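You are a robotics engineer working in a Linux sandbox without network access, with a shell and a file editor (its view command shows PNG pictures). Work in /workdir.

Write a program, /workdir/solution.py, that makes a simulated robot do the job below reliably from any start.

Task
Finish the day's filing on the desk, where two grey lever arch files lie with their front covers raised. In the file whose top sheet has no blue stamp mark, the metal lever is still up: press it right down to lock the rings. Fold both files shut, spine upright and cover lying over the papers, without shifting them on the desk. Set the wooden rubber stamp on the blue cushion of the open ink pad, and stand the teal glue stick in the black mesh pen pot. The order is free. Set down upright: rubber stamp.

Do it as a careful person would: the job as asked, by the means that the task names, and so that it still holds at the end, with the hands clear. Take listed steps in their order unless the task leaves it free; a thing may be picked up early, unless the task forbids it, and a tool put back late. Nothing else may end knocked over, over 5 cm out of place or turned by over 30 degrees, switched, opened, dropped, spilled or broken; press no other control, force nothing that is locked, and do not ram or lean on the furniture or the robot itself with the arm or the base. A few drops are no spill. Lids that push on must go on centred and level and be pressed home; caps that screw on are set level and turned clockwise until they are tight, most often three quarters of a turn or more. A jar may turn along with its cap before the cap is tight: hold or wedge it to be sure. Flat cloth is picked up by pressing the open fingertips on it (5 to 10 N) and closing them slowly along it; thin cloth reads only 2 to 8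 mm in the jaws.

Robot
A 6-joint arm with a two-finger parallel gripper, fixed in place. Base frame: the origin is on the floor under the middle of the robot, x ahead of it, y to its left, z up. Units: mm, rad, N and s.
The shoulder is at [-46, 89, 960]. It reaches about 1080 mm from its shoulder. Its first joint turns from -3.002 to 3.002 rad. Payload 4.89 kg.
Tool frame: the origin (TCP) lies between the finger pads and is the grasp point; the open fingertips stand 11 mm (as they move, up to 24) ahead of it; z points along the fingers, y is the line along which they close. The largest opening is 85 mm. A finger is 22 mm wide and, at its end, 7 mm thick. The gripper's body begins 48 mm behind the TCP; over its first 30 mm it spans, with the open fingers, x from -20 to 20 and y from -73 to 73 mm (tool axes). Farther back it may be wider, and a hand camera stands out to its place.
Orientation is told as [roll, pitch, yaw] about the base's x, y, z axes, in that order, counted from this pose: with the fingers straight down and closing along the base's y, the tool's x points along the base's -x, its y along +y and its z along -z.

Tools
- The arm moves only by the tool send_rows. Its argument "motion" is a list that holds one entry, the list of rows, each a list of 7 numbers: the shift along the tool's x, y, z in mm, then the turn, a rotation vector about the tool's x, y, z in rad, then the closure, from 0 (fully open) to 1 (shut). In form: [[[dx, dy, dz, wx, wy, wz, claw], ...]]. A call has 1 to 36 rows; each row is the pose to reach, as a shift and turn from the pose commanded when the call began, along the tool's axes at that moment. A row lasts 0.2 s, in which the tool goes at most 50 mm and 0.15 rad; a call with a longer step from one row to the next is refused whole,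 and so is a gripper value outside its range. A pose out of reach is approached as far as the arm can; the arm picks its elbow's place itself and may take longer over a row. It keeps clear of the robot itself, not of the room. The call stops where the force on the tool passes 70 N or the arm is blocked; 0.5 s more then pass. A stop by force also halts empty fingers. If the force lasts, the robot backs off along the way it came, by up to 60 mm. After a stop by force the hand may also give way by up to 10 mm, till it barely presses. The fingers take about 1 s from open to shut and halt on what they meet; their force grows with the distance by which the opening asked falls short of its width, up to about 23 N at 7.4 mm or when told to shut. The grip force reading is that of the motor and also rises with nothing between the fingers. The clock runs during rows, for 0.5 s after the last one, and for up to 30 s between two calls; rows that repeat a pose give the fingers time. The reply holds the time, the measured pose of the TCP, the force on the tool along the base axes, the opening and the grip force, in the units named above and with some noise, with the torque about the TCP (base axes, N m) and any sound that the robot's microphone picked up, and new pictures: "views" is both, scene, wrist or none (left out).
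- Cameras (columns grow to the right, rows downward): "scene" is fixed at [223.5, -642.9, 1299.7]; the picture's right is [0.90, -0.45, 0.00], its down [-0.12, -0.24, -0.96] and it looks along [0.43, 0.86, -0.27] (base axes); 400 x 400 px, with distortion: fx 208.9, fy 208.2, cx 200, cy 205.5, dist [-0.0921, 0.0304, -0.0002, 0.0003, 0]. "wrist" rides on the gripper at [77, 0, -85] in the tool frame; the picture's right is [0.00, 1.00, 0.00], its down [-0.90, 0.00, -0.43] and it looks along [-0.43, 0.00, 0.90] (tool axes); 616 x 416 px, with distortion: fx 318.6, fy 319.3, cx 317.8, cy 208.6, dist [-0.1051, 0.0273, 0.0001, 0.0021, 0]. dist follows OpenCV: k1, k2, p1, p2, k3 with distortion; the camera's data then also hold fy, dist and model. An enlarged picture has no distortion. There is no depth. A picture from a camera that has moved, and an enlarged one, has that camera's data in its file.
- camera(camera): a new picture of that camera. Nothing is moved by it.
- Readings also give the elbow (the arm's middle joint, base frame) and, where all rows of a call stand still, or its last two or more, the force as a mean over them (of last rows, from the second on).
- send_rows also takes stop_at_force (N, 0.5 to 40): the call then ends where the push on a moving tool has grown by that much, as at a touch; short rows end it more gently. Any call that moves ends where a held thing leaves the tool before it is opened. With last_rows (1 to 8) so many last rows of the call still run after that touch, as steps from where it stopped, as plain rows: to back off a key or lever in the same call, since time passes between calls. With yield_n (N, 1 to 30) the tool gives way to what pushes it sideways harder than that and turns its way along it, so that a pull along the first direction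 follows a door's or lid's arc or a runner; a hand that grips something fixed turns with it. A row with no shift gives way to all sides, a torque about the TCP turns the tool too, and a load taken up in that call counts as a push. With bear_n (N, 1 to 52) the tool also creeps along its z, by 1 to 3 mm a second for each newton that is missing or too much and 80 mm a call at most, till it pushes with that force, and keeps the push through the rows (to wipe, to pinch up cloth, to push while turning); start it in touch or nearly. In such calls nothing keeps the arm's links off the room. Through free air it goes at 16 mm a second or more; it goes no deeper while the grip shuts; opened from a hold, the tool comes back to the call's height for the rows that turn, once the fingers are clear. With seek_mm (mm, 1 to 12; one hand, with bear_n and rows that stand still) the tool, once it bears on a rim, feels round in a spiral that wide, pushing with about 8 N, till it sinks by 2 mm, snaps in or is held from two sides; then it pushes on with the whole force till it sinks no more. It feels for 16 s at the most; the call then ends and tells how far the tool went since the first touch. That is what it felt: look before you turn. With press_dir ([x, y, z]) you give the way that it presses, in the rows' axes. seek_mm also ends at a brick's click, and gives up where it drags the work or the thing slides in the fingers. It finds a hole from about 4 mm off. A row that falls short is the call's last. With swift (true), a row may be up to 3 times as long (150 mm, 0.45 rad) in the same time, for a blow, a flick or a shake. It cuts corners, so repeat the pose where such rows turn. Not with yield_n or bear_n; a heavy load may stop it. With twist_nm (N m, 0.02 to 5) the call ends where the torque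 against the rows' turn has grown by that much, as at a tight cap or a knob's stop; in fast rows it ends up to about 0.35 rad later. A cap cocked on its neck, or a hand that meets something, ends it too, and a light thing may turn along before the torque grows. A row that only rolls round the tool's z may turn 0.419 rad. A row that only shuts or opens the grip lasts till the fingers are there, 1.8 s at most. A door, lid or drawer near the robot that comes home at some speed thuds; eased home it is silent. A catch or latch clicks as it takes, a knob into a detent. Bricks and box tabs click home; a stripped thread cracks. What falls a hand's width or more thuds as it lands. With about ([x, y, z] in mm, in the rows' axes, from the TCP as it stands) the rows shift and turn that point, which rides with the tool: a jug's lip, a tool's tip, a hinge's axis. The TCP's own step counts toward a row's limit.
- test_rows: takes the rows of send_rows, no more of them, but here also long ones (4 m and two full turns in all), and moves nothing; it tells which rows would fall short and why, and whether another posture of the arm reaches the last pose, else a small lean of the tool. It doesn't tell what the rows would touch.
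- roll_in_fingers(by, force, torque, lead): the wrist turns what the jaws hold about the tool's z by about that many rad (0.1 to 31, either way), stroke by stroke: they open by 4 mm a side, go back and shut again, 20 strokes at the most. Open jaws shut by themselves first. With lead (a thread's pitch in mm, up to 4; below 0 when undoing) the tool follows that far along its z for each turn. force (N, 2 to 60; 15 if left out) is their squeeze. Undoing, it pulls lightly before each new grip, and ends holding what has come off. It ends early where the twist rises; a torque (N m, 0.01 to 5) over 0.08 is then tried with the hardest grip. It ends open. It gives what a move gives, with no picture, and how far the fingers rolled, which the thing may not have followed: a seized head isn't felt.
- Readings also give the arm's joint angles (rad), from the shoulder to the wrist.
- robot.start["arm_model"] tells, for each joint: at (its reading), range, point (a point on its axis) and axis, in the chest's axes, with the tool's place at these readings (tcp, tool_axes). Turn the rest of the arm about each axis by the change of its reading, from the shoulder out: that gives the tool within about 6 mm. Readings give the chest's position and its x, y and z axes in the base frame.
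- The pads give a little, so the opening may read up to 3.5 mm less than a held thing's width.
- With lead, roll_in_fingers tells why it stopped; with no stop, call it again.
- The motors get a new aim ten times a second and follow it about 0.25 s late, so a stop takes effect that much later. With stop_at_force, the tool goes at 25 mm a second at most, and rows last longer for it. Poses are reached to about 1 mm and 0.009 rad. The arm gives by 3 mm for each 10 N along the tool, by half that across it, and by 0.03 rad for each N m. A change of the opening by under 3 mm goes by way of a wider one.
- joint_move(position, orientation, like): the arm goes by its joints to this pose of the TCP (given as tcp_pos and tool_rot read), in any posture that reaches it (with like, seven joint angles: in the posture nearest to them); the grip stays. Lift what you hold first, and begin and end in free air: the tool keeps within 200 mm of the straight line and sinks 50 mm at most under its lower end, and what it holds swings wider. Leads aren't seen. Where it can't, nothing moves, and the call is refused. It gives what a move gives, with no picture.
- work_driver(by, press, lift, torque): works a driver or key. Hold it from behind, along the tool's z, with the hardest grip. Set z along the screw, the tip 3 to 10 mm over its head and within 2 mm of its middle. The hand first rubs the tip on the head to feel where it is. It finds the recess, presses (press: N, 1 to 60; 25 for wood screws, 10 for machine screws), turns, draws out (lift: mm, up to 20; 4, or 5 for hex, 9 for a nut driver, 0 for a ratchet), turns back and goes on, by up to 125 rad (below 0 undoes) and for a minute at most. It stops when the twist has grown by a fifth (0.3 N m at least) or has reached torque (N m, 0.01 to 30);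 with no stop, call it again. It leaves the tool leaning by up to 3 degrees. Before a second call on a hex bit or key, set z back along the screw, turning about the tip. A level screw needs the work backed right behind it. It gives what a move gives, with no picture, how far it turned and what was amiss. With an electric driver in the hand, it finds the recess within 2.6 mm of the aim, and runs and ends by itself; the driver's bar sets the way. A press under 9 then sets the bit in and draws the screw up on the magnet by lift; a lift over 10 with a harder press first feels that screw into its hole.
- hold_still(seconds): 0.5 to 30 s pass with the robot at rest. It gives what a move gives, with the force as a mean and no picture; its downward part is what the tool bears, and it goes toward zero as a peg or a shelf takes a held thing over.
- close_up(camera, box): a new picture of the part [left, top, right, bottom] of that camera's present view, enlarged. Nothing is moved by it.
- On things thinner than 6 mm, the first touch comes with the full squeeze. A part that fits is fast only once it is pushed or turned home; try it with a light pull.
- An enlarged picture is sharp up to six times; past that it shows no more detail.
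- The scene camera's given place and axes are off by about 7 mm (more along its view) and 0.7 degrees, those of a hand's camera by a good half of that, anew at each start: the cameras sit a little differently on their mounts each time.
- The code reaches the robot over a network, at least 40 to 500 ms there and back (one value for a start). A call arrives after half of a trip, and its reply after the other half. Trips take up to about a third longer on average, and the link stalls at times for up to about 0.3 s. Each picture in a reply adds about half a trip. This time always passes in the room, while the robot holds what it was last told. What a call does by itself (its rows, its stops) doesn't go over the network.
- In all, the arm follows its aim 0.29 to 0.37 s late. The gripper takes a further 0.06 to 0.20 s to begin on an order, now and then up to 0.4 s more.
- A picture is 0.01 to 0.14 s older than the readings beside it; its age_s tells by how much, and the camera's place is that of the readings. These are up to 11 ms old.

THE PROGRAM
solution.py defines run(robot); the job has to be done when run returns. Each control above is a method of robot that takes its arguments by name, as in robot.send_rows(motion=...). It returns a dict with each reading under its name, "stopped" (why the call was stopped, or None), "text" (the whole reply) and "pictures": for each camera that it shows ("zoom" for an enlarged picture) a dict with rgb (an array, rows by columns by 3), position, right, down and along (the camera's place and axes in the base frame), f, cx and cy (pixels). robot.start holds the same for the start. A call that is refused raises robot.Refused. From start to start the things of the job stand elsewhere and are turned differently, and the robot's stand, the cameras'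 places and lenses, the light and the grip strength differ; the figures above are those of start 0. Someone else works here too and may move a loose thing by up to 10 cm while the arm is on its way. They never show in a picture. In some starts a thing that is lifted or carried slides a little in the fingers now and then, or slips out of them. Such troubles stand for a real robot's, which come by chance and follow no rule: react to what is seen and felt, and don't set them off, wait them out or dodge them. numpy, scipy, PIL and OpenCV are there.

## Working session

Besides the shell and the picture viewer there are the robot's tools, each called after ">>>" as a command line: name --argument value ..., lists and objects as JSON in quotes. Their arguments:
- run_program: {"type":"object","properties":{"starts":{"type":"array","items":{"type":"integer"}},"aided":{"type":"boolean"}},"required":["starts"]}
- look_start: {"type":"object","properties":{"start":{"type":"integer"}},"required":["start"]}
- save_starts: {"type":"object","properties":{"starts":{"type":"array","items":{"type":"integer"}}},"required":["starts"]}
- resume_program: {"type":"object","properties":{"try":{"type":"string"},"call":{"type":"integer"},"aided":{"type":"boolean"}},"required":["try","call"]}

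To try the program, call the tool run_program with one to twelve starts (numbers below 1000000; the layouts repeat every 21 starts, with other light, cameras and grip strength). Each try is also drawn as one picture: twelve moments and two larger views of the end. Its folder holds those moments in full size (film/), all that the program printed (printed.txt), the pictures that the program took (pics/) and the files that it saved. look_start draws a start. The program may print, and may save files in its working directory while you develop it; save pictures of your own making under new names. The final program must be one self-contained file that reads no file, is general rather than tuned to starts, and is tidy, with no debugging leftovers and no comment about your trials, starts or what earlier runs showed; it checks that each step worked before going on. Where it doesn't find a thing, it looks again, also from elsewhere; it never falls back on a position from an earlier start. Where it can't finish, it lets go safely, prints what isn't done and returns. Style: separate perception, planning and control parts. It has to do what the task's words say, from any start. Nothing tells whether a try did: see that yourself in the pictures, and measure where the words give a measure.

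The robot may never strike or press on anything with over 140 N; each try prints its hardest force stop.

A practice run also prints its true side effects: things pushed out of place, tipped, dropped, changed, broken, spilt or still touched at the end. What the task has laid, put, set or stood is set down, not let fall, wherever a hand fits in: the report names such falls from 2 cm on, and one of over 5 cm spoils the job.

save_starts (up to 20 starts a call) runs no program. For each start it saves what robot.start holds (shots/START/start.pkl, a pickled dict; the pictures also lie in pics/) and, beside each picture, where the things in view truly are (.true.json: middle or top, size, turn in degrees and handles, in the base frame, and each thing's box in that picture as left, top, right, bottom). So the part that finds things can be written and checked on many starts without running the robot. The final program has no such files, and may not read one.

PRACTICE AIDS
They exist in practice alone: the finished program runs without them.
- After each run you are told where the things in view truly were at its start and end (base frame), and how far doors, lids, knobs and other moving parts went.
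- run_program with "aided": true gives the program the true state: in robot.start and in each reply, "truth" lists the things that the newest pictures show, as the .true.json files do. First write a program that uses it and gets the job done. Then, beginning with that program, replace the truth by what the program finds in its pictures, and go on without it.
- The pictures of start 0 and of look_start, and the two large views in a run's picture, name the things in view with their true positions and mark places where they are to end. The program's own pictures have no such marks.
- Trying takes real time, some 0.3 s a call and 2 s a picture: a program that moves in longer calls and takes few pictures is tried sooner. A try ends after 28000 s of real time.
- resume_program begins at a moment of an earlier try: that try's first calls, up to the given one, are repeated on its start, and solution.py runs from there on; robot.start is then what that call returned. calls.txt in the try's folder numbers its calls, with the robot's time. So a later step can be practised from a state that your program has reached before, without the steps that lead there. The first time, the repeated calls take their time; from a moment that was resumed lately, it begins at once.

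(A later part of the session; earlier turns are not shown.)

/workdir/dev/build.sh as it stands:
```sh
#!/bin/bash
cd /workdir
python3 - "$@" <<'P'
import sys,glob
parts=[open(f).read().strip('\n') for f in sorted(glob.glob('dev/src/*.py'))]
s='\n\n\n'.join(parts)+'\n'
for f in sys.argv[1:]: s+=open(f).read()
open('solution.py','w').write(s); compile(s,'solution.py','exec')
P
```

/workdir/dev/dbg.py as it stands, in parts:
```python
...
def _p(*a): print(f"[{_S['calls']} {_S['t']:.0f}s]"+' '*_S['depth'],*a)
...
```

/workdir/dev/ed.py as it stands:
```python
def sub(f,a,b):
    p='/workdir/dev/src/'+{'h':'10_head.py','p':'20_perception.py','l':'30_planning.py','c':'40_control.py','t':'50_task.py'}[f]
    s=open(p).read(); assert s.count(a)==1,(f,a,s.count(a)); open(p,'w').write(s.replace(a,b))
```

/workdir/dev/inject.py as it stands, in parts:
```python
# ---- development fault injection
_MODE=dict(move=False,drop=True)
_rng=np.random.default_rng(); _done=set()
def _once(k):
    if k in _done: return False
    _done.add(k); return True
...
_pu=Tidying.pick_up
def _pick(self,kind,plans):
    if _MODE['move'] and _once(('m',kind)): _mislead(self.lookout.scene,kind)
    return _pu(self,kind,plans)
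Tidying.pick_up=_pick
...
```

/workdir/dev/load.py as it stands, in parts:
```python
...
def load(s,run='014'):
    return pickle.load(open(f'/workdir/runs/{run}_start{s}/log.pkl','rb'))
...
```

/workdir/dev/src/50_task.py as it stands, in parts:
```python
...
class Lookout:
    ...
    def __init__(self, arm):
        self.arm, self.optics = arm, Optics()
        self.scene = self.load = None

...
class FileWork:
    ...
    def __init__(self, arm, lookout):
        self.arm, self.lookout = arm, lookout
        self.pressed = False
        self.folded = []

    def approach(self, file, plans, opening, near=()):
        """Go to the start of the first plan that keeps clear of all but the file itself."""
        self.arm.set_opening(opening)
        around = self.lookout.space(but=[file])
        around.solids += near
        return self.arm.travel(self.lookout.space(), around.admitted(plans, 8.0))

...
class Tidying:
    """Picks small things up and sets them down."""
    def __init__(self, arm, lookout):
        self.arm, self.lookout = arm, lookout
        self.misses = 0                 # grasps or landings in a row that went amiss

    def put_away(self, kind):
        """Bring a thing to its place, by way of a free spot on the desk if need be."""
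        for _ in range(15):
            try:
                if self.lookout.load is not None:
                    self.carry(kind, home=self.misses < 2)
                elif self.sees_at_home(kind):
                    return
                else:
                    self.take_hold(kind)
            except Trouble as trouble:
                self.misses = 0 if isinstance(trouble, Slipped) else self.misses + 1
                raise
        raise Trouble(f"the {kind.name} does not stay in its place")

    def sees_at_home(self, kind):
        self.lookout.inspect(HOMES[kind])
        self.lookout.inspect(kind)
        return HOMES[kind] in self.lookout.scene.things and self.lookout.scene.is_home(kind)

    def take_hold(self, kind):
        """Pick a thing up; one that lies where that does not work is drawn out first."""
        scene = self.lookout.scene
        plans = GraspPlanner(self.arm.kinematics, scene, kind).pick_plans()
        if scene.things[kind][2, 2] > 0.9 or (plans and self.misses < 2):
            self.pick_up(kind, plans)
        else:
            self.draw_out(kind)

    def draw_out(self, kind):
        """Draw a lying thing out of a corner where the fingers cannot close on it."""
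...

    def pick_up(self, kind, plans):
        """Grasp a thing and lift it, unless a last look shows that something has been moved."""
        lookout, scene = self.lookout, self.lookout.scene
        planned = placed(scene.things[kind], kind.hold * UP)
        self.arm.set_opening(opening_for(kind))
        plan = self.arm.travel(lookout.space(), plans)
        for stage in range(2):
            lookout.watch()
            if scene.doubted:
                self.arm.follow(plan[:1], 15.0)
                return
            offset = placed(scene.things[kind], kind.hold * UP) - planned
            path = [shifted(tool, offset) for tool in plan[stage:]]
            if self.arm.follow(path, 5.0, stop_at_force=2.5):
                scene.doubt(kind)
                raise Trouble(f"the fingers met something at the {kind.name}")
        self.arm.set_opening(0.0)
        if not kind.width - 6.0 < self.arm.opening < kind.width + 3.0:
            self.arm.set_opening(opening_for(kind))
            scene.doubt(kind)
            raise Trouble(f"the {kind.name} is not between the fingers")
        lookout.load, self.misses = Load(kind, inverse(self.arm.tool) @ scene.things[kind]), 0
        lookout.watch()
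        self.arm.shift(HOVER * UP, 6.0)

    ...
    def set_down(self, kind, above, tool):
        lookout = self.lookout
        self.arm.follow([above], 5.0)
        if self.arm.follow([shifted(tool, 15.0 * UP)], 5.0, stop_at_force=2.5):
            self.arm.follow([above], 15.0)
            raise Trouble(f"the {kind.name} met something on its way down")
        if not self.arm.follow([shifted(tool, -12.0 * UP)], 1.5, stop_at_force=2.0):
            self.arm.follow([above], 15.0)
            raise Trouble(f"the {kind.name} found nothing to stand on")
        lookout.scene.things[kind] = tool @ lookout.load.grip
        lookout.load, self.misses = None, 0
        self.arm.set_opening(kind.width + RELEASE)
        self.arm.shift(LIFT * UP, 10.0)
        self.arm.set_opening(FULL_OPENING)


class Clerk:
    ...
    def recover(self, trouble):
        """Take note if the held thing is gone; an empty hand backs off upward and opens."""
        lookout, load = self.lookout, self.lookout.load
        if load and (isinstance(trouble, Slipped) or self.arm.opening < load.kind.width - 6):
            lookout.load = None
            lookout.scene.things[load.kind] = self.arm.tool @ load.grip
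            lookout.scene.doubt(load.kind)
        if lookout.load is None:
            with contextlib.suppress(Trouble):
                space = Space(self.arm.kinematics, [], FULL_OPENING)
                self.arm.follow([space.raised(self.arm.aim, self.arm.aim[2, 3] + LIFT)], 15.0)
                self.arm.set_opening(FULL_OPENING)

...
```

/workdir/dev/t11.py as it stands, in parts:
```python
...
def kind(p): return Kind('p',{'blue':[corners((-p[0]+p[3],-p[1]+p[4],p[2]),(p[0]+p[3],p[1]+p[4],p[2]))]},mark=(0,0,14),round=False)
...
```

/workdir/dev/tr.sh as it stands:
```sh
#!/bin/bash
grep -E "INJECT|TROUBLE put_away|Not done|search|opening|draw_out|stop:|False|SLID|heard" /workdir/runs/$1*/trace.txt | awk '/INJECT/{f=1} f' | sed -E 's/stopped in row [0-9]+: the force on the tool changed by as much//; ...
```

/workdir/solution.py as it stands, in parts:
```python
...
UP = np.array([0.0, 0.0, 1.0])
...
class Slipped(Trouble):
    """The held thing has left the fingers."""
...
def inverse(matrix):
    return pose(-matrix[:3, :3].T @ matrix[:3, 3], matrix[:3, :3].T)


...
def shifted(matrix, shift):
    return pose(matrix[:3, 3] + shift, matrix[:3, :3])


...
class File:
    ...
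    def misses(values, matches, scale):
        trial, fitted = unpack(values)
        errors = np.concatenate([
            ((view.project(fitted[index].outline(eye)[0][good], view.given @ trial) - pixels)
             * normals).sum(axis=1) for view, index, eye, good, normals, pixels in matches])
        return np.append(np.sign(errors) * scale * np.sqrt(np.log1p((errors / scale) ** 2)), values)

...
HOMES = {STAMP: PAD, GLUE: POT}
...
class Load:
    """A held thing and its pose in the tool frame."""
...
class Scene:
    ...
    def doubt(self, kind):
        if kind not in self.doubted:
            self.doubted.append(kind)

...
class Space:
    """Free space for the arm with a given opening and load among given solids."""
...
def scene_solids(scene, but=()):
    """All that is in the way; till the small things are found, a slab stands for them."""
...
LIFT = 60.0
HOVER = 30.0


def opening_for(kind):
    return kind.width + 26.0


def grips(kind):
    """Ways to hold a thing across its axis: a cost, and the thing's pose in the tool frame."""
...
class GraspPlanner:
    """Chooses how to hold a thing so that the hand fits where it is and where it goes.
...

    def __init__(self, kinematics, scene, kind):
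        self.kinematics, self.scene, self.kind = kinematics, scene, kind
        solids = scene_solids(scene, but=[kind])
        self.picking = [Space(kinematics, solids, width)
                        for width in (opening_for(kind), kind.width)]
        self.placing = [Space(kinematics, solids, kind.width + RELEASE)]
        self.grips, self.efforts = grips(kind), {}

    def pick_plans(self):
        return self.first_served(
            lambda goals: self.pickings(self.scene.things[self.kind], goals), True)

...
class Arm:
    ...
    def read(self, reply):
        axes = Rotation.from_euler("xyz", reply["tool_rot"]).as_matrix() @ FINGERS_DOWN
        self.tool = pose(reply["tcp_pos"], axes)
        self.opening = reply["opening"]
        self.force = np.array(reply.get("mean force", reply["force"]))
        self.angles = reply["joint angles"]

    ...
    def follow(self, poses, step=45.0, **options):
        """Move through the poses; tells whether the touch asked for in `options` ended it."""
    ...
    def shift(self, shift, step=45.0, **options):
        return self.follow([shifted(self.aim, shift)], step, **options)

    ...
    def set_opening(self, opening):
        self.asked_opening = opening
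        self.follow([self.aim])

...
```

```bash
cd /workdir/dev; python3 - <<'E'
from ed import sub
sub('l','''def opening_for(kind):
    return kind.width + 26.0


''','')
sub('l','''    def __init__(self, kinematics, scene, kind):
        self.kinematics, self.scene, self.kind = kinematics, scene, kind
        solids = scene_solids(scene, but=[kind])
        self.picking = [Space(kinematics, solids, width)
                        for width in (opening_for(kind), kind.width)]
''','''    def __init__(self, kinematics, scene, kind, spare=SPARES[0]):
        self.kinematics, self.scene, self.kind = kinematics, scene, kind
        solids = scene_solids(scene, but=[kind])
        self.picking = [Space(kinematics, solids, kind.width + more) for more in (spare, 0.0)]
''')
sub('l','''HOVER = 30.0
''','''HOVER = 30.0
SPARES = (26.0, 13.0)               # how much wider than a thing the fingers open to pick it up
''')
sub('t','''                elif self.sees_at_home(kind):
                    return
                else:
                    self.take_hold(kind)
            except Trouble as trouble:
                self.misses = 0 if isinstance(trouble, Slipped) else self.misses + 1
                raise
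''','''                elif not self.sees_at_home(kind):
                    if not self.take_hold(kind):
                        self.draw_out(kind)
                elif kind not in self.fallen or self.misses > 1 or not self.take_hold(kind):
                    return
            except Trouble as trouble:
                self.misses = 0 if isinstance(trouble, Slipped) else self.misses + 1
                raise
''')
sub('t','''        """Pick a thing up; one that lies where that does not work is drawn out first."""
        scene = self.lookout.scene
        plans = GraspPlanner(self.arm.kinematics, scene, kind).pick_plans()
        if scene.things[kind][2, 2] > 0.9 or (plans and self.misses < 2):
            self.pick_up(kind, plans)
        else:
            self.draw_out(kind)
''','''        """Try to pick a thing up; False if the fingers cannot close on it where it is."""
        scene = self.lookout.scene
        if self.misses > 1 and scene.things[kind][2, 2] < 0.9:
            return False
        for spare in SPARES:
            plans = GraspPlanner(self.arm.kinematics, scene, kind, spare).pick_plans()
            if plans:
                self.pick_up(kind, plans, kind.width + spare)
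                return True
        return False
''')
sub('t','''    def pick_up(self, kind, plans):''','''    def pick_up(self, kind, plans, opening):''')
sub('t','''        self.arm.set_opening(opening_for(kind))
        plan =''','''        self.arm.set_opening(opening)
        plan =''')
sub('t','''            self.arm.set_opening(opening_for(kind))
''','''            self.arm.set_opening(opening)
''')
sub('t','''        self.misses = 0                 # grasps or landings in a row that went amiss
''','''        self.misses = 0                 # grasps or landings in a row that went amiss
        self.fallen = set()             # kinds that have slipped and not been set down since
''')
sub('t','''        lookout.load, self.misses = None, 0
''','''        lookout.load, self.misses = None, 0
        self.fallen.discard(kind)
''')
sub('t','''            lookout.scene.doubt(load.kind)
''','''            lookout.scene.doubt(load.kind)
            self.tidying.fallen.add(load.kind)
''')
s=open('inject.py').read()
s=s.replace("def _pick(self,kind,plans):","def _pick(self,kind,*a):").replace("return _pu(self,kind,plans)","return _pu(self,kind,*a)")
s=s.replace("_MODE=dict(move=False,drop=True)","_MODE=dict(move=False,drop=False,home=True)")
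s+='''_sd=Tidying.set_down
def _setdown(self,kind,above,tool):
    arm=self.arm
    if _MODE['home'] and _once(('f',kind)):
        arm.follow([shifted(above,-_rng.uniform(0,.6)*(above-tool)[:3,3])],5.0); _p('INJECT drop',kind.name,(arm.tool@self.lookout.load.grip)[:3,3])
        arm.asked_opening=kind.width+12
        with contextlib.suppress(Trouble): arm.shift(60*UP,10.0)
        arm.set_opening(0.0); raise Slipped('injected')
    return _sd(self,kind,above,tool)
Tidying.set_down=_setdown
'''
open('inject.py','w').write(s)
E
sed -n '/^class Tidying/,/def draw_out/p' src/50_task.py; cd ..; dev/build.sh dev/dbg.py dev/inject.py; grep -n opening_for solution.py
```

```text
class Tidying:
    """Picks small things up and sets them down."""

    def __init__(self, arm, lookout):
        self.arm, self.lookout = arm, lookout
        self.misses = 0                 # grasps or landings in a row that went amiss
        self.fallen = set()             # kinds that have slipped and not been set down since

    def put_away(self, kind):
        """Bring a thing to its place, by way of a free spot on the desk if need be."""
        for _ in range(15):
            try:
                if self.lookout.load is not None:
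                    self.carry(kind, home=self.misses < 2)
                elif not self.sees_at_home(kind):
                    if not self.take_hold(kind):
                        self.draw_out(kind)
                elif kind not in self.fallen or self.misses > 1 or not self.take_hold(kind):
                    return
            except Trouble as trouble:
                self.misses = 0 if isinstance(trouble, Slipped) else self.misses + 1
                raise
        raise Trouble(f"the {kind.name} does not stay in its place")

    def sees_at_home(self, kind):
        self.lookout.inspect(HOMES[kind])
        self.lookout.inspect(kind)
        return HOMES[kind] in self.lookout.scene.things and self.lookout.scene.is_home(kind)

    def take_hold(self, kind):
        """Try to pick a thing up; False if the fingers cannot close on it where it is."""
        scene = self.lookout.scene
        if self.misses > 1 and scene.things[kind][2, 2] < 0.9:
            return False
        for spare in SPARES:
            plans = GraspPlanner(self.arm.kinematics, scene, kind, spare).pick_plans()
            if plans:
                self.pick_up(kind, plans, kind.width + spare)
                return True
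        return False

    def draw_out(self, kind):
```

```bash
cd /workdir/dev; python3 - <<'E'
import re
p='src/50_task.py'; s=open(p).read()
s=s.replace("self.misses = 0                 # grasps or landings in a row that went amiss","self.misses = dict.fromkeys(HOMES, 0)   # grasps or landings in a row that went amiss")
s=s.replace("self.fallen = set()             # kinds","self.fallen = set()                     # kinds")
s=re.sub(r"self\.misses(?! = dict)","self.misses[kind]",s)
s=s.replace("""        lookout.load, self.misses[kind] = Load(kind, inverse(self.arm.tool) @ scene.things[kind]), 0
""","""        lookout.load = Load(kind, inverse(self.arm.tool) @ scene.things[kind])
        self.misses[kind] = 0
""")
open(p,'w').write(s)
E
cd ..; dev/build.sh dev/dbg.py dev/inject.py; grep -n misses solution.py | grep -v "def misses\|least_sq"
```

```text
1674:        self.misses = dict.fromkeys(HOMES, 0)   # grasps or landings in a row that went amiss
1682:                    self.carry(kind, home=self.misses[kind] < 2)
1686:                elif kind not in self.fallen or self.misses[kind] > 1 or not self.take_hold(kind):
1689:                self.misses[kind] = 0 if isinstance(trouble, Slipped) else self.misses[kind] + 1
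1701:        if self.misses[kind] > 1 and scene.things[kind][2, 2] < 0.9:
1713:        self.misses[kind] = 0
1746:        self.misses[kind] = 0
1774:        lookout.load, self.misses[kind] = None, 0
```

>>> run_program --starts '[63,65,68]' --aided true

```text
start 63: the program ran to its end; ended at 519 s after 326 calls; force stops 0; side effects: none; picture: runs/024_start63/film.png
truly, at the start (base frame, mm): voucher file spine middle [875.0, 219.0, 751.0], turned to 0.0 degrees (shut 90.0, open 0.0); bill file spine middle [400.0, 694.0, 751.0], turned to 0.0 degrees (shut 90.0, open 0.0); rubber stamp middle [643.0, 272.0, 789.0], turned 122.0 degrees; ink pad top [728.0, 321.0, 764.0], turned -132.0 degrees; glue stick middle [709.0, 504.0, 798.0], turned 142.0 degrees; pen pot middle [905.0, 479.0, 799.0], turned 31.0 degrees; bill file cover middle [405.0, 684.0, 888.0], turned to 108.0 degrees (shut 101.0, open 0.0)
truly, at the end (base frame, mm): voucher file spine middle [903.0, 193.0, 786.0], turned to 93.4 degrees (shut 90.0, open 0.0); bill file spine middle [428.0, 669.0, 787.0], turned to 91.2 degrees (shut 90.0, open 0.0); rubber stamp middle [729.0, 323.0, 803.0], turned 48.0 degrees; ink pad top [728.0, 321.0, 764.0], turned -132.0 degrees; glue stick middle [907.0, 477.0, 802.0], turned 134.0 degrees; pen pot middle [905.0, 478.0, 799.0], turned 31.0 degrees; ink pad middle [755.0, 297.0, 758.0], turned -132.0 degrees; voucher file arches middle [916.0, 175.0, 787.0], turned to -0.0 degrees (shut 0.0, open 25.0)
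truly, parts that move: voucher file spine turns from 90 (shut) to 0 (open) degrees: 0 at the start, 0 to 93.6 on the way, 93.4 at the end; bill file spine turns from 90 (shut) to 0 (open) degrees: 0 at the start, 0 to 91.3 on the way, 91.2 at the end; bill file cover turns from 101 (shut) to 0 (open) degrees: 108 at the start, 101.5 to 108 on the way, 101.6 at the end; bill file arches turns from 0 (shut) to 25 (open) degrees: -0 at the start, -0 to -0 on the way, -0 at the end; bill file lever turns from 0 (shut) to 68 (open) degrees: -0 at the start, -0 to -0 on the way, -0 at the end; voucher file cover turns from 101 (shut) to 0 (open) degrees: 108 at the start, 99.8 to 108 on the way, 100.1 at the end; voucher file arches turns from 0 (shut) to 25 (open) degrees: 24 at the start, -0 to 24 on the way, -0 at the end; voucher file lever turns from 0 (shut) to 68 (open) degrees: 68 at the start, -0 to 68 on the way, -0 at the end

start 65: the program ran to its end; ended at 499 s after 330 calls; force stops 0; side effects: none; picture: runs/024_start65/film.png
truly, at the start (base frame, mm): voucher file lever middle [771.0, -189.0, 814.0], turned to 68.0 degrees (shut 0.0, open 68.0); voucher file spine middle [774.0, -114.0, 751.0], turned to 0.0 degrees (shut 90.0, open 0.0); bill file spine middle [774.0, 559.0, 751.0], turned to 0.0 degrees (shut 90.0, open 0.0); rubber stamp middle [692.0, 17.0, 789.0], turned 178.0 degrees; ink pad top [845.0, 10.0, 764.0], turned -64.0 degrees; glue stick middle [656.0, -36.0, 798.0], turned -165.0 degrees; pen pot middle [1046.0, 250.0, 799.0], turned 174.0 degrees; voucher file cover middle [770.0, -123.0, 887.0], turned to 108.0 degrees (shut 101.0, open 0.0)
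truly, at the end (base frame, mm): voucher file spine middle [776.0, -151.0, 787.0], turned to 91.9 degrees (shut 90.0, open 0.0); bill file spine middle [776.0, 522.0, 787.0], turned to 92.8 degrees (shut 90.0, open 0.0); rubber stamp middle [845.0, 10.0, 803.0], turned 116.0 degrees; ink pad top [845.0, 10.0, 764.0], turned -64.0 degrees; glue stick middle [1047.0, 251.0, 802.0], turned -150.0 degrees; pen pot middle [1046.0, 250.0, 799.0], turned 174.0 degrees; bill file cover middle [772.0, 380.0, 789.0], turned to 100.0 degrees (shut 101.0, open 0.0); ink pad middle [878.0, 26.0, 758.0], turned -64.0 degrees
truly, parts that move: voucher file lever turns from 0 (shut) to 68 (open) degrees: 68 at the start, -0 to 68 on the way, -0 at the end; voucher file spine turns from 90 (shut) to 0 (open) degrees: 0 at the start, 0 to 92.2 on the way, 91.9 at the end; bill file spine turns from 90 (shut) to 0 (open) degrees: 0 at the start, 0 to 92.8 on the way, 92.8 at the end; voucher file cover turns from 101 (shut) to 0 (open) degrees: 108 at the start, 101.3 to 108 on the way, 101.6 at the end; bill file cover turns from 101 (shut) to 0 (open) degrees: 108 at the start, 100 to 108 on the way, 100 at the end; bill file arches turns from 0 (shut) to 25 (open) degrees: -0 at the start, -0 to -0 on the way, 0 at the end; bill file lever turns from 0 (shut) to 68 (open) degrees: -0 at the start, -0 to -0 on the way, -0 at the end; voucher file arches turns from 0 (shut) to 25 (open) degrees: 24 at the start, -0 to 24 on the way, -0 at the end

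start 68: the program ran to its end; ended at 572 s after 391 calls; force stops 0; side effects: none; picture: runs/024_start68/film.png
truly, at the start (base frame, mm): voucher file spine middle [431.0, -663.0, 751.0], turned to 0.0 degrees (shut 90.0, open 0.0); bill file spine middle [924.0, -170.0, 751.0], turned to 0.0 degrees (shut 90.0, open 0.0); rubber stamp middle [518.0, -413.0, 789.0], turned -21.0 degrees; ink pad top [713.0, -723.0, 764.0], turned -54.0 degrees; glue stick middle [588.0, -373.0, 798.0], turned -78.0 degrees; pen pot middle [569.0, -558.0, 799.0], turned 115.0 degrees
truly, at the end (base frame, mm): voucher file spine middle [407.0, -690.0, 787.0], turned to 91.0 degrees (shut 90.0, open 0.0); bill file spine middle [900.0, -198.0, 787.0], turned to 92.2 degrees (shut 90.0, open 0.0); rubber stamp middle [714.0, -724.0, 803.0], turned -54.0 degrees; ink pad top [713.0, -723.0, 764.0], turned -54.0 degrees; glue stick middle [569.0, -558.0, 802.0], turned 175.0 degrees; pen pot middle [569.0, -558.0, 799.0], turned 115.0 degrees; voucher file arches middle [387.0, -705.0, 787.0], turned to -0.0 degrees (shut 0.0, open 25.0)
truly, parts that move: voucher file spine turns from 90 (shut) to 0 (open) degrees: 0 at the start, 0 to 91 on the way, 91 at the end; bill file spine turns from 90 (shut) to 0 (open) degrees: 0 at the start, 0 to 92.2 on the way, 92.2 at the end; bill file cover turns from 101 (shut) to 0 (open) degrees: 108 at the start, 100.6 to 108 on the way, 100.6 at the end; bill file arches turns from 0 (shut) to 25 (open) degrees: -0 at the start, -0 to -0 on the way, -0 at the end; bill file lever turns from 0 (shut) to 68 (open) degrees: -0 at the start, -0 to -0 on the way, -0 at the end; voucher file cover turns from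 101 (shut) to 0 (open) degrees: 108 at the start, 102.2 to 108 on the way, 102.5 at the end; voucher file arches turns from 0 (shut) to 25 (open) degrees: 24 at the start, -0 to 24 on the way, -0 at the end; voucher file lever turns from 0 (shut) to 68 (open) degrees: 68 at the start, -0 to 68 on the way, -0 at the end
[236 379s]  TROUBLE put_away stopped in row 17: the held thing left the tool; the commanded pose is now the me
```

```bash
cd /workdir/dev; for s in 63 65 68; do echo == $s; ./tr.sh 024_start$s | grep -v False; done; grep -n -B8 "left the tool" ../runs/024_start68/trace.txt | grep -v "True q" | cut -c1-170 | head -12
```

```text
== 63
[173] INJECT drop st [730.46 323.37 783.7 ]
[185] search st q0.95 s1.2 [730.7 323.4 764. ] y49 t0 true [730.0, 323.0, 803.0] y50.0 t0
[202] opening 30.8 tilt 0.0
[211] stop: [729.7 322.7 834.2] [0.6, 0.0, 1.0]
[240] opening 25.0 tilt 28.0
[247] INJECT drop gl [906.26 479.42 859.01]
[248] heard: thud
[260] search gl q0.89 s1.0 [908.4 474. 754. ] y0 t0 true [908.0, 474.0, 802.0] y104.0 t0
[278] opening 24.8 tilt 37.0
[287] stop: [897.5 476.8 854.6] [0.5, 0.2, 0.6]
== 65
[165] INJECT drop st [843.74 10.03 784.4 ]
[177] search st q0.96 s1.3 [851.5 -8.4 764. ] y118 t0 true [853.0, -8.0, 803.0] y118.0 t0
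[189] search ink pad q0.94 s0.6 [843.9 9.9 750. ] y116 t0 true [845.0, 10.0, 764.0] y-64.0 tNone
[206] opening 31.6 tilt 0.0
[215] stop: [843.3 10.4 835.2] [0.0, -0.6, 0.3]
[244] opening 24.5 tilt 45.0
[251] INJECT drop gl [1044.7 249.55 860.02]
[252] heard: thud
[264] search gl q0.73 s1.0 [1046.2 249.7 754. ] y0 t0 true [1047.0, 250.0, 802.0] y-150.0 t0
[282] opening 24.5 tilt 45.0
[291] stop: [1037.1 244.8 853. ] [0.0, 0.1, 0.4]
== 68
[163] INJECT drop st [ 713.09 -723.19 791.29]
[176] search st q0.88 s1.5 [ 729.2 -729.9 764. ] y107 t0 true [728.0, -729.0, 803.0] y-73.0 t0
[194] opening 30.9 tilt 37.0
[203] stop: [ 705.9 -723. 833.4] [0.2, 0.4, 1.4]
[232] opening 24.7 tilt 0.0
[236] stop: stopped in row 17: the held thing left the tool; the command [ 567.3 -560.2 969.1] [0.4, 0.1, 0.9]
[236] heard: thud, thud
[236] TROUBLE stopped in row 17: the held thing left the tool; the commanded pose is now the measured one
[246] search gl q0.61 s1.0 [ 636.7 -311.6 771.6] y-18 t90 true [605.0, -415.0, 763.0] y-15.0 t90
[262] search gl q1.31 s1.0 [ 594.4 -464.3 762.2] y165 t90 true [605.0, -415.0, 763.0] y-15.0 t90
[275] opening 24.7 tilt 37.0
[290] search ink pad q0.36 s0.4 [ 713.8 -724.9 750. ] y126 t0 true [713.0, -723.0, 764.0] y-54.0 tNone
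[302] search st q-1.00 s0.3 [ 894.7 -913.5 786.5] y-54 t111 true [714.0, -724.0, 803.0] y-54.0 t0
[310] search st q0.82 s1.0 [ 714.8 -725.9 764. ] y129 t0 true [714.0, -724.0, 803.0] y-54.0 t0
[315] INJECT drop gl [ 590.28 -412.67 765.55]
[327] search gl q0.92 s1.0 [ 593.1 -414.6 750. ] y0 t0 true [591.0, -413.0, 798.0] y-170.0 t0
[344] opening 24.2 tilt 0.0
[353] stop: [ 570.9 -560.3 858.4] [1.0, 0.2, 1.0]
115-[223 360s]  pick_up glue stick  
119-[232 373s]    opening 24.7 tilt 0.0
120-[233 373s]    in hand q1.06 s0.9 hold[-0.05 -0.05 16.93] turn[-1.14 -1.13  0.24] centre[ 590.26 -374.93  797.19] [ 591.2 -375.9  748.7] y0 t2 true [588.0, -372.0, 799
121-[233 373s]    grip kept centre [ 589.44 -374.04  798.5 ] [ 589.4 -374.   750. ] y0 t0
122-[234 375s]  carry glue stick 
123:[236 379s]    stop: stopped in row 17: the held thing left the tool; the command [ 567.3 -560.2  969.1] [0.4, 0.1, 0.9]
124-[236 379s]     heard: thud, thud
125:[236 379s]   TROUBLE carry stopped in row 17: the held thing left the tool; the commanded pose is now the measured one
126:[236 379s]  TROUBLE put_away stopped in row 17: the held thing left the tool; the commanded pose is now the measured one
```

```bash
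cd /workdir; sed -i 's/_MODE=dict(move=False,drop=False,home=True)/_MODE=dict(move=False,drop=True,home=False)/' dev/inject.py; dev/build.sh dev/dbg.py dev/inject.py
```

```text
(no output)
```

>>> run_program --starts '[53,56,58,57]' --aided true

```text
start 53: the program ran to its end; ended at 536 s after 319 calls; force stops 0; side effects: stamp tipped; stamp on the floor; stamp was dropped, not set down; picture: runs/025_start53/film.png
truly, at the start (base frame, mm): voucher file lever middle [447.0, -714.0, 814.0], turned to 68.0 degrees (shut 0.0, open 68.0); voucher file spine middle [502.0, -663.0, 751.0], turned to 0.0 degrees (shut 90.0, open 0.0); bill file spine middle [979.0, -186.0, 751.0], turned to 0.0 degrees (shut 90.0, open 0.0); rubber stamp middle [547.0, -449.0, 789.0], turned 13.0 degrees; ink pad top [590.0, -613.0, 764.0], turned -32.0 degrees; glue stick middle [707.0, -509.0, 798.0], turned -123.0 degrees; pen pot middle [778.0, -693.0, 799.0], turned 78.0 degrees
truly, at the end (base frame, mm): voucher file spine middle [477.0, -690.0, 787.0], turned to 91.1 degrees (shut 90.0, open 0.0); bill file spine middle [954.0, -214.0, 787.0], turned to 92.1 degrees (shut 90.0, open 0.0); rubber stamp middle [25.0, -362.0, 16.0], turned -100.0 degrees; ink pad top [590.0, -613.0, 764.0], turned -32.0 degrees; glue stick middle [736.0, -546.0, 798.0], turned -122.0 degrees; pen pot middle [778.0, -693.0, 799.0], turned 78.0 degrees
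truly, parts that move: voucher file lever turns from 0 (shut) to 68 (open) degrees: 68 at the start, -0 to 68 on the way, -0 at the end; voucher file spine turns from 90 (shut) to 0 (open) degrees: 0 at the start, 0 to 91.1 on the way, 91.1 at the end; bill file spine turns from 90 (shut) to 0 (open) degrees: 0 at the start, 0 to 92.1 on the way, 92.1 at the end; bill file cover turns from 101 (shut) to 0 (open) degrees: 108 at the start, 100.6 to 108 on the way, 100.7 at the end; bill file arches turns from 0 (shut) to 25 (open) degrees: -0 at the start, -0 to -0 on the way, -0 at the end; bill file lever turns from 0 (shut) to 68 (open) degrees: -0 at the start, -0 to -0 on the way, -0 at the end; voucher file cover turns from 101 (shut) to 0 (open) degrees: 108 at the start, 102.1 to 108 on the way, 102.4 at the end; voucher file arches turns from 0 (shut) to 25 (open) degrees: 24 at the start, -0 to 24 on the way, -0 at the end
[184 337s]  TROUBLE put_away no clear way was found
[190 344s]  TROUBLE put_away no clear way was found
[196 351s]  TROUBLE put_away no clear way was found
[202 358s]  TROUBLE put_away no clear way was found
[208 364s]  TROUBLE put_away no clear way was found
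[214 371s]  TROUBLE put_away no clear way was found
[220 378s]  TROUBLE put_away no clear way was found
[262 450s]  TROUBLE put_away no clear way was found
[264 454s]  TROUBLE put_away no clear way was found
[266 457s]  TROUBLE put_away no clear way was found
[268 460s]  TROUBLE put_away no clear way was found
[270 464s]  TROUBLE put_away no clear way was found
[272 467s]  TROUBLE put_away no clear way was found
[274 470s]  TROUBLE put_away no clear way was found
[284 486s]  TROUBLE put_away no clear way was found
[286 490s]  TROUBLE put_away no clear way was found
[288 494s]  TROUBLE put_away no clear way was found
[290 497s]  TROUBLE put_away no clear way was found
[292 501s]  TROUBLE put_away no clear way was found
[294 505s]  TROUBLE put_away no clear way was found
[296 510s]  TROUBLE put_away no clear way was found
[298 512s]  TROUBLE put_away no clear way was found
[300 514s]  TROUBLE put_away no clear way was found
[302 517s]  TROUBLE put_away no clear way was found
[304 519s]  TROUBLE put_away no clear way was found
[306 521s]  TROUBLE put_away no clear way was found
[308 524s]  TROUBLE put_away no clear way was found
[310 526s]  TROUBLE put_away no clear way was found
[312 528s]  TROUBLE put_away no clear way was found
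[314 531s]  TROUBLE put_away no clear way was found
Not done: putting the rubber stamp to the ink pad (no clear way was found)
Not done: putting the glue stick to the pen pot (no clear way was found)

start 56: the program ran to its end; ended at 753 s after 467 calls; force stops 0; side effects: none; picture: runs/025_start56/film.png
truly, at the start (base frame, mm): voucher file spine middle [774.0, -64.0, 751.0], turned to 0.0 degrees (shut 90.0, open 0.0); bill file spine middle [774.0, 653.0, 751.0], turned to 0.0 degrees (shut 90.0, open 0.0); rubber stamp middle [687.0, 57.0, 789.0], turned 143.0 degrees; ink pad top [916.0, 51.0, 764.0], turned -76.0 degrees; glue stick middle [692.0, 235.0, 798.0], turned 124.0 degrees; pen pot middle [987.0, 221.0, 799.0], turned 171.0 degrees; voucher file cover middle [770.0, -73.0, 887.0], turned to 108.0 degrees (shut 101.0, open 0.0); voucher file middle [770.0, -240.0, 776.0], turned -90.0 degrees; cash voucher middle [769.0, -238.0, 753.0], its own corners [[620.0, -143.0, 753.0], [621.0, -353.0, 753.0], [918.0, -352.0, 753.0], [917.0, -142.0, 753.0]], 100% lying open; cash voucher middle [772.0, -237.0, 753.0], its own corners [[625.0, -139.0, 753.0], [622.0, -349.0, 753.0], [919.0, -354.0, 753.0], [922.0, -144.0, 753.0]], 100% lying open; cash voucher middle [775.0, -239.0, 754.0], its own corners [[629.0, -142.0, 753.0], [626.0, -352.0, 753.0], [923.0, -357.0, 753.0], [926.0, -147.0, 753.0]], 100% lying open
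truly, at the end (base frame, mm): voucher file spine middle [776.0, -100.0, 787.0], turned to 91.0 degrees (shut 90.0, open 0.0); bill file spine middle [776.0, 616.0, 787.0], turned to 91.2 degrees (shut 90.0, open 0.0); rubber stamp middle [922.0, 53.0, 803.0], turned -78.0 degrees; ink pad top [916.0, 51.0, 764.0], turned -76.0 degrees; glue stick middle [987.0, 219.0, 802.0], turned 32.0 degrees; pen pot middle [987.0, 219.0, 799.0], turned 171.0 degrees; ink pad middle [951.0, 60.0, 758.0], turned -76.0 degrees
truly, parts that move: voucher file spine turns from 90 (shut) to 0 (open) degrees: 0 at the start, 0 to 91 on the way, 91 at the end; bill file spine turns from 90 (shut) to 0 (open) degrees: 0 at the start, 0 to 91.4 on the way, 91.2 at the end; voucher file cover turns from 101 (shut) to 0 (open) degrees: 108 at the start, 102.1 to 108 on the way, 102.5 at the end; voucher file lever turns from 0 (shut) to 68 (open) degrees: 68 at the start, -0 to 68 on the way, -0 at the end; bill file cover turns from 101 (shut) to 0 (open) degrees: 108 at the start, 101.4 to 108 on the way, 101.6 at the end; bill file arches turns from 0 (shut) to 25 (open) degrees: -0 at the start, -0 to -0 on the way, -0 at the end; bill file lever turns from 0 (shut) to 68 (open) degrees: -0 at the start, -0 to -0 on the way, -0 at the end; voucher file arches turns from 0 (shut) to 25 (open) degrees: 24 at the start, -0 to 24 on the way, -0 at the end
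[180 307s]  draw_out rubber stamp

start 58: the program ran to its end; ended at 767 s after 511 calls; force stops 0; side effects: rubber stamp was let fall 4 cm into its place; picture: runs/025_start58/film.png
truly, at the start (base frame, mm): voucher file spine middle [674.0, -164.0, 751.0], turned to 0.0 degrees (shut 90.0, open 0.0); bill file spine middle [674.0, 512.0, 751.0], turned to 0.0 degrees (shut 90.0, open 0.0); rubber stamp middle [617.0, 56.0, 789.0], turned 20.0 degrees; ink pad top [726.0, -20.0, 764.0], turned 3.0 degrees; glue stick middle [551.0, -67.0, 798.0], turned -53.0 degrees; pen pot middle [903.0, -31.0, 799.0], turned -109.0 degrees; voucher file cover middle [670.0, -173.0, 887.0], turned to 108.0 degrees (shut 101.0, open 0.0); stamped bill middle [663.0, 330.0, 753.0], its own corners [[524.0, 438.0, 753.0], [515.0, 234.0, 753.0], [797.0, 229.0, 753.0], [811.0, 427.0, 753.0]], 100% lying open; filed bill middle [665.0, 340.0, 753.0], its own corners [[524.0, 438.0, 753.0], [517.0, 232.0, 753.0], [805.0, 222.0, 753.0], [812.0, 428.0, 753.0]], 100% lying open; ink pad middle [724.0, 16.0, 758.0], turned 3.0 degrees; bill file middle [670.0, 335.0, 776.0], turned -90.0 degrees; bill file cover middle [670.0, 502.0, 888.0], turned to 108.0 degrees (shut 101.0, open 0.0)
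truly, at the end (base frame, mm): voucher file spine middle [674.0, -202.0, 787.0], turned to 91.2 degrees (shut 90.0, open 0.0); bill file spine middle [676.0, 475.0, 787.0], turned to 90.7 degrees (shut 90.0, open 0.0); rubber stamp middle [726.0, -9.0, 803.0], turned -14.0 degrees; ink pad top [726.0, -20.0, 764.0], turned 3.0 degrees; glue stick middle [902.0, -33.0, 802.0], turned 171.0 degrees; pen pot middle [902.0, -32.0, 799.0], turned -109.0 degrees; ink pad middle [724.0, 16.0, 758.0], turned 3.0 degrees; voucher file arches middle [671.0, -226.0, 787.0], turned to -0.0 degrees (shut 0.0, open 25.0)
truly, parts that move: voucher file spine turns from 90 (shut) to 0 (open) degrees: 0 at the start, 0 to 91.2 on the way, 91.2 at the end; bill file spine turns from 90 (shut) to 0 (open) degrees: 0 at the start, 0 to 90.8 on the way, 90.7 at the end; voucher file cover turns from 101 (shut) to 0 (open) degrees: 108 at the start, 102.3 to 108 on the way, 102.3 at the end; bill file cover turns from 101 (shut) to 0 (open) degrees: 108 at the start, 101.8 to 108 on the way, 102 at the end; bill file arches turns from 0 (shut) to 25 (open) degrees: -0 at the start, -0 to -0 on the way, -0 at the end; bill file lever turns from 0 (shut) to 68 (open) degrees: -0 at the start, -0 to -0 on the way, -0 at the end; voucher file lever turns from 0 (shut) to 68 (open) degrees: 68 at the start, -0 to 68 on the way, -0 at the end; voucher file arches turns from 0 (shut) to 25 (open) degrees: 24 at the start, -0 to 24 on the way, -0 at the end
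[307 466s]  TROUBLE put_away the glue stick is not between the fingers
[336 508s]  TROUBLE put_away the glue stick is not between the fingers
[354 530s]  draw_out glue stick

start 57: the program ran to its end; ended at 2402 s after 1330 calls; force stops 0; side effects: stamp tipped; stamp was dropped, not set down; rubber stamp was let fall 6 cm into its place; picture: runs/025_start57/film.png
truly, at the start (base frame, mm): voucher file spine middle [431.0, -663.0, 751.0], turned to 0.0 degrees (shut 90.0, open 0.0); bill file spine middle [856.0, -238.0, 751.0], turned to 0.0 degrees (shut 90.0, open 0.0); rubber stamp middle [468.0, -516.0, 789.0], turned 77.0 degrees; ink pad top [713.0, -725.0, 764.0], turned 16.0 degrees; glue stick middle [552.0, -439.0, 798.0], turned -111.0 degrees; pen pot middle [579.0, -590.0, 799.0], turned -62.0 degrees
truly, at the end (base frame, mm): voucher file spine middle [408.0, -690.0, 787.0], turned to 91.0 degrees (shut 90.0, open 0.0); bill file spine middle [833.0, -265.0, 787.0], turned to 91.4 degrees (shut 90.0, open 0.0); rubber stamp middle [836.0, -713.0, 766.0], turned -136.0 degrees; ink pad top [712.0, -725.0, 764.0], turned 16.0 degrees; glue stick middle [567.0, -578.0, 802.0], turned 93.0 degrees; pen pot middle [578.0, -591.0, 799.0], turned -61.0 degrees; voucher file arches middle [388.0, -704.0, 787.0], turned to -0.0 degrees (shut 0.0, open 25.0); ink pad middle [703.0, -690.0, 758.0], turned 16.0 degrees; bill file cover middle [730.0, -362.0, 789.0], turned to 101.4 degrees (shut 101.0, open 0.0)
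truly, parts that move: voucher file spine turns from 90 (shut) to 0 (open) degrees: 0 at the start, 0 to 91 on the way, 91 at the end; bill file spine turns from 90 (shut) to 0 (open) degrees: 0 at the start, 0 to 92.7 on the way, 91.4 at the end; bill file cover turns from 101 (shut) to 0 (open) degrees: 108 at the start, 100.1 to 108 on the way, 101.4 at the end; bill file arches turns from 0 (shut) to 25 (open) degrees: -0 at the start, -0 to -0 on the way, -0 at the end; bill file lever turns from 0 (shut) to 68 (open) degrees: -0 at the start, -0 to -0 on the way, -0 at the end; voucher file cover turns from 101 (shut) to 0 (open) degrees: 108 at the start, 102.2 to 108 on the way, 102.5 at the end; voucher file arches turns from 0 (shut) to 25 (open) degrees: 24 at the start, -0 to 24 on the way, -0 at the end; voucher file lever turns from 0 (shut) to 68 (open) degrees: 68 at the start, -0 to 68 on the way, -0 at the end
w_out rubber stamp
[660 1217s]  draw_out rubber stamp
[684 1257s]  draw_out rubber stamp
[708 1299s]  draw_out rubber stamp
[732 1339s]  draw_out rubber stamp
[758 1390s]  draw_out rubber stamp
[782 1431s]  draw_out rubber stamp
[806 1472s]  draw_out rubber stamp
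[830 1513s]  draw_out rubber stamp
[856 1564s]  draw_out rubber stamp
[880 1606s]  draw_out rubber stamp
[904 1649s]  draw_out rubber stamp
[911 1673s]  TROUBLE put_away the rubber stamp does not stay in its place
[929 1694s]  draw_out rubber stamp
[953 1737s]  draw_out rubber stamp
[977 1778s]  draw_out rubber stamp
[1037 1872s]  draw_out rubber stamp
[1038 1881s]   TROUBLE draw_out no clear way was found
[1038 1881s]  TROUBLE put_away no clear way was found
[1048 1891s]  draw_out rubber stamp
[1049 1900s]   TROUBLE draw_out no clear way was found
[1049 1900s]  TROUBLE put_away no clear way was found
[1059 1910s]  draw_out rubber stamp
[1060 1919s]   TROUBLE draw_out no clear way was found
[1060 1919s]  TROUBLE put_away no clear way was found
[1070 1929s]  draw_out rubber stamp
[1071 1937s]   TROUBLE draw_out no clear way was found
[1071 1937s]  TROUBLE put_away no clear way was found
[1115 1992s]  draw_out glue stick
[1139 2040s]  draw_out glue stick
[1163 2089s]  draw_out glue stick
[1239 2232s]  draw_out rubber stamp
[1240 2240s]   TROUBLE draw_out no clear way was found
[1240 2240s]  TROUBLE put_away no clear way was found
[1250 2250s]  draw_out rubber stamp
[1251 2259s]   TROUBLE draw_out no clear way was found
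[1251 2259s]  TROUBLE put_away no clear way was found
[1261 2269s]  draw_out rubber stamp
[1262 2278s]   TROUBLE draw_out no clear way was found
[1262 2278s]  TROUBLE put_away no clear way was found
[1272 2289s]  draw_out rubber stamp
[1273 2297s]   TROUBLE draw_out no clear way was found
[1273 2297s]  TROUBLE put_away no clear way was found
[1283 2308s]  draw_out rubber stamp
[1284 2316s]   TROUBLE draw_out no clear way was found
[1284 2316s]  TROUBLE put_away no clear way was found
[1294 2327s]  draw_out rubber stamp
[1295 2335s]   TROUBLE draw_out no clear way was found
[1295 2335s]  TROUBLE put_away no clear way was found
[1305 2346s]  draw_out rubber stamp
[1306 2354s]   TROUBLE draw_out no clear way was found
[1306 2354s]  TROUBLE put_away no clear way was found
[1316 2365s]  draw_out rubber stamp
[1317 2374s]   TROUBLE draw_out no clear way was found
[1317 2374s]  TROUBLE put_away no clear way was found
Not done: putting the rubber stamp to the ink pad (no clear way was found)
```

```bash
cd /workdir; ls runs | tail -6; sed -n '/INJECT/,$p' runs/025_start53/trace.txt | grep -v "True q" | cut -c1-170 | head -30; echo ...; grep -n -A14 "^\[25[0-9]" runs/025_start53/trace.txt | grep -v "True q" | cut -c1-170 | head -30
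```

```text
024_start65
024_start68
025_start53
025_start56
025_start57
025_start58
[160 304s]  INJECT drop rubber stamp [ 537.11 -439.65  818.76]
[161 306s]    heard: thud
[162 308s]  TROUBLE put_away injected
[164 312s] put_away rubber stamp
[164 312s]  inspect ink pad
[168 316s]    rubb False q-1.00 s1.5 d0.0 [ 537.1 -439.5  828.1] y14 t16 true [25.0, -362.0, 16.0] y-100.0 t89
[172 322s]    rubb False q-1.00 s1.6 d0.0 [ 537.1 -439.5  828.1] y14 t16 true [25.0, -362.0, 16.0] y-100.0 t89
[172 322s]    search rubber stamp q-1.00 s1.2 [ 656.5 -665.   766.2] y-159 t91 true [25.0, -362.0, 16.0] y-100.0 t89
[180 332s]    search rubber stamp q0.61 s1.1 [1268.3 -732.2  794.4] y103 t119 true [25.0, -362.0, 16.0] y-100.0 t89
[184 337s]  inspect rubber stamp
[184 337s]   TROUBLE inspect no clear way was found
[184 337s]  TROUBLE put_away no clear way was found
[186 340s] put_away rubber stamp
[186 340s]  inspect ink pad
[190 344s]  inspect rubber stamp
[190 344s]   TROUBLE inspect no clear way was found
[190 344s]  TROUBLE put_away no clear way was found
[192 347s] put_away rubber stamp
[192 347s]  inspect ink pad
[196 351s]  inspect rubber stamp
[196 351s]   TROUBLE inspect no clear way was found
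[196 351s]  TROUBLE put_away no clear way was found
[198 354s] put_away rubber stamp
[198 354s]  inspect ink pad
[202 358s]  inspect rubber stamp
[202 358s]   TROUBLE inspect no clear way was found
[202 358s]  TROUBLE put_away no clear way was found
[204 361s] put_away rubber stamp
[204 361s]  inspect ink pad
[208 364s]  inspect rubber stamp
...
159:[254 440s]    rubb False q-0.29 s0.7 d0.0 [1268.3 -732.2  794.4] y103 t119 true [25.0, -362.0, 16.0] y-100.0 t89
160:[254 440s]    glue False q-0.46 s1.0 d0.0 [ 754.8 -547.6  824.1] y1 t23 true [736.0, -546.0, 798.0] y-122.0 t0
163:[258 446s]    glue False q-1.05 s1.0 d0.0 [ 754.8 -547.6  824.1] y1 t23 true [736.0, -546.0, 798.0] y-122.0 t0
166:[258 446s]    search glue stick q0.94 s1.0 [ 737.8 -544.5  750. ] y0 t0 true [736.0, -546.0, 798.0] y-122.0 t0
169-[262 450s]   TROUBLE inspect no clear way was found
170-[262 450s]  TROUBLE put_away no clear way was found
171-[264 454s] put_away glue stick
172-[264 454s]  inspect pen pot
173-[264 454s]   TROUBLE inspect no clear way was found
174-[264 454s]  TROUBLE put_away no clear way was found
175-[266 457s] put_away glue stick
176-[266 457s]  inspect pen pot
177-[266 457s]   TROUBLE inspect no clear way was found
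178-[266 457s]  TROUBLE put_away no clear way was found
179-[268 460s] put_away glue stick
180-[268 460s]  inspect pen pot
```

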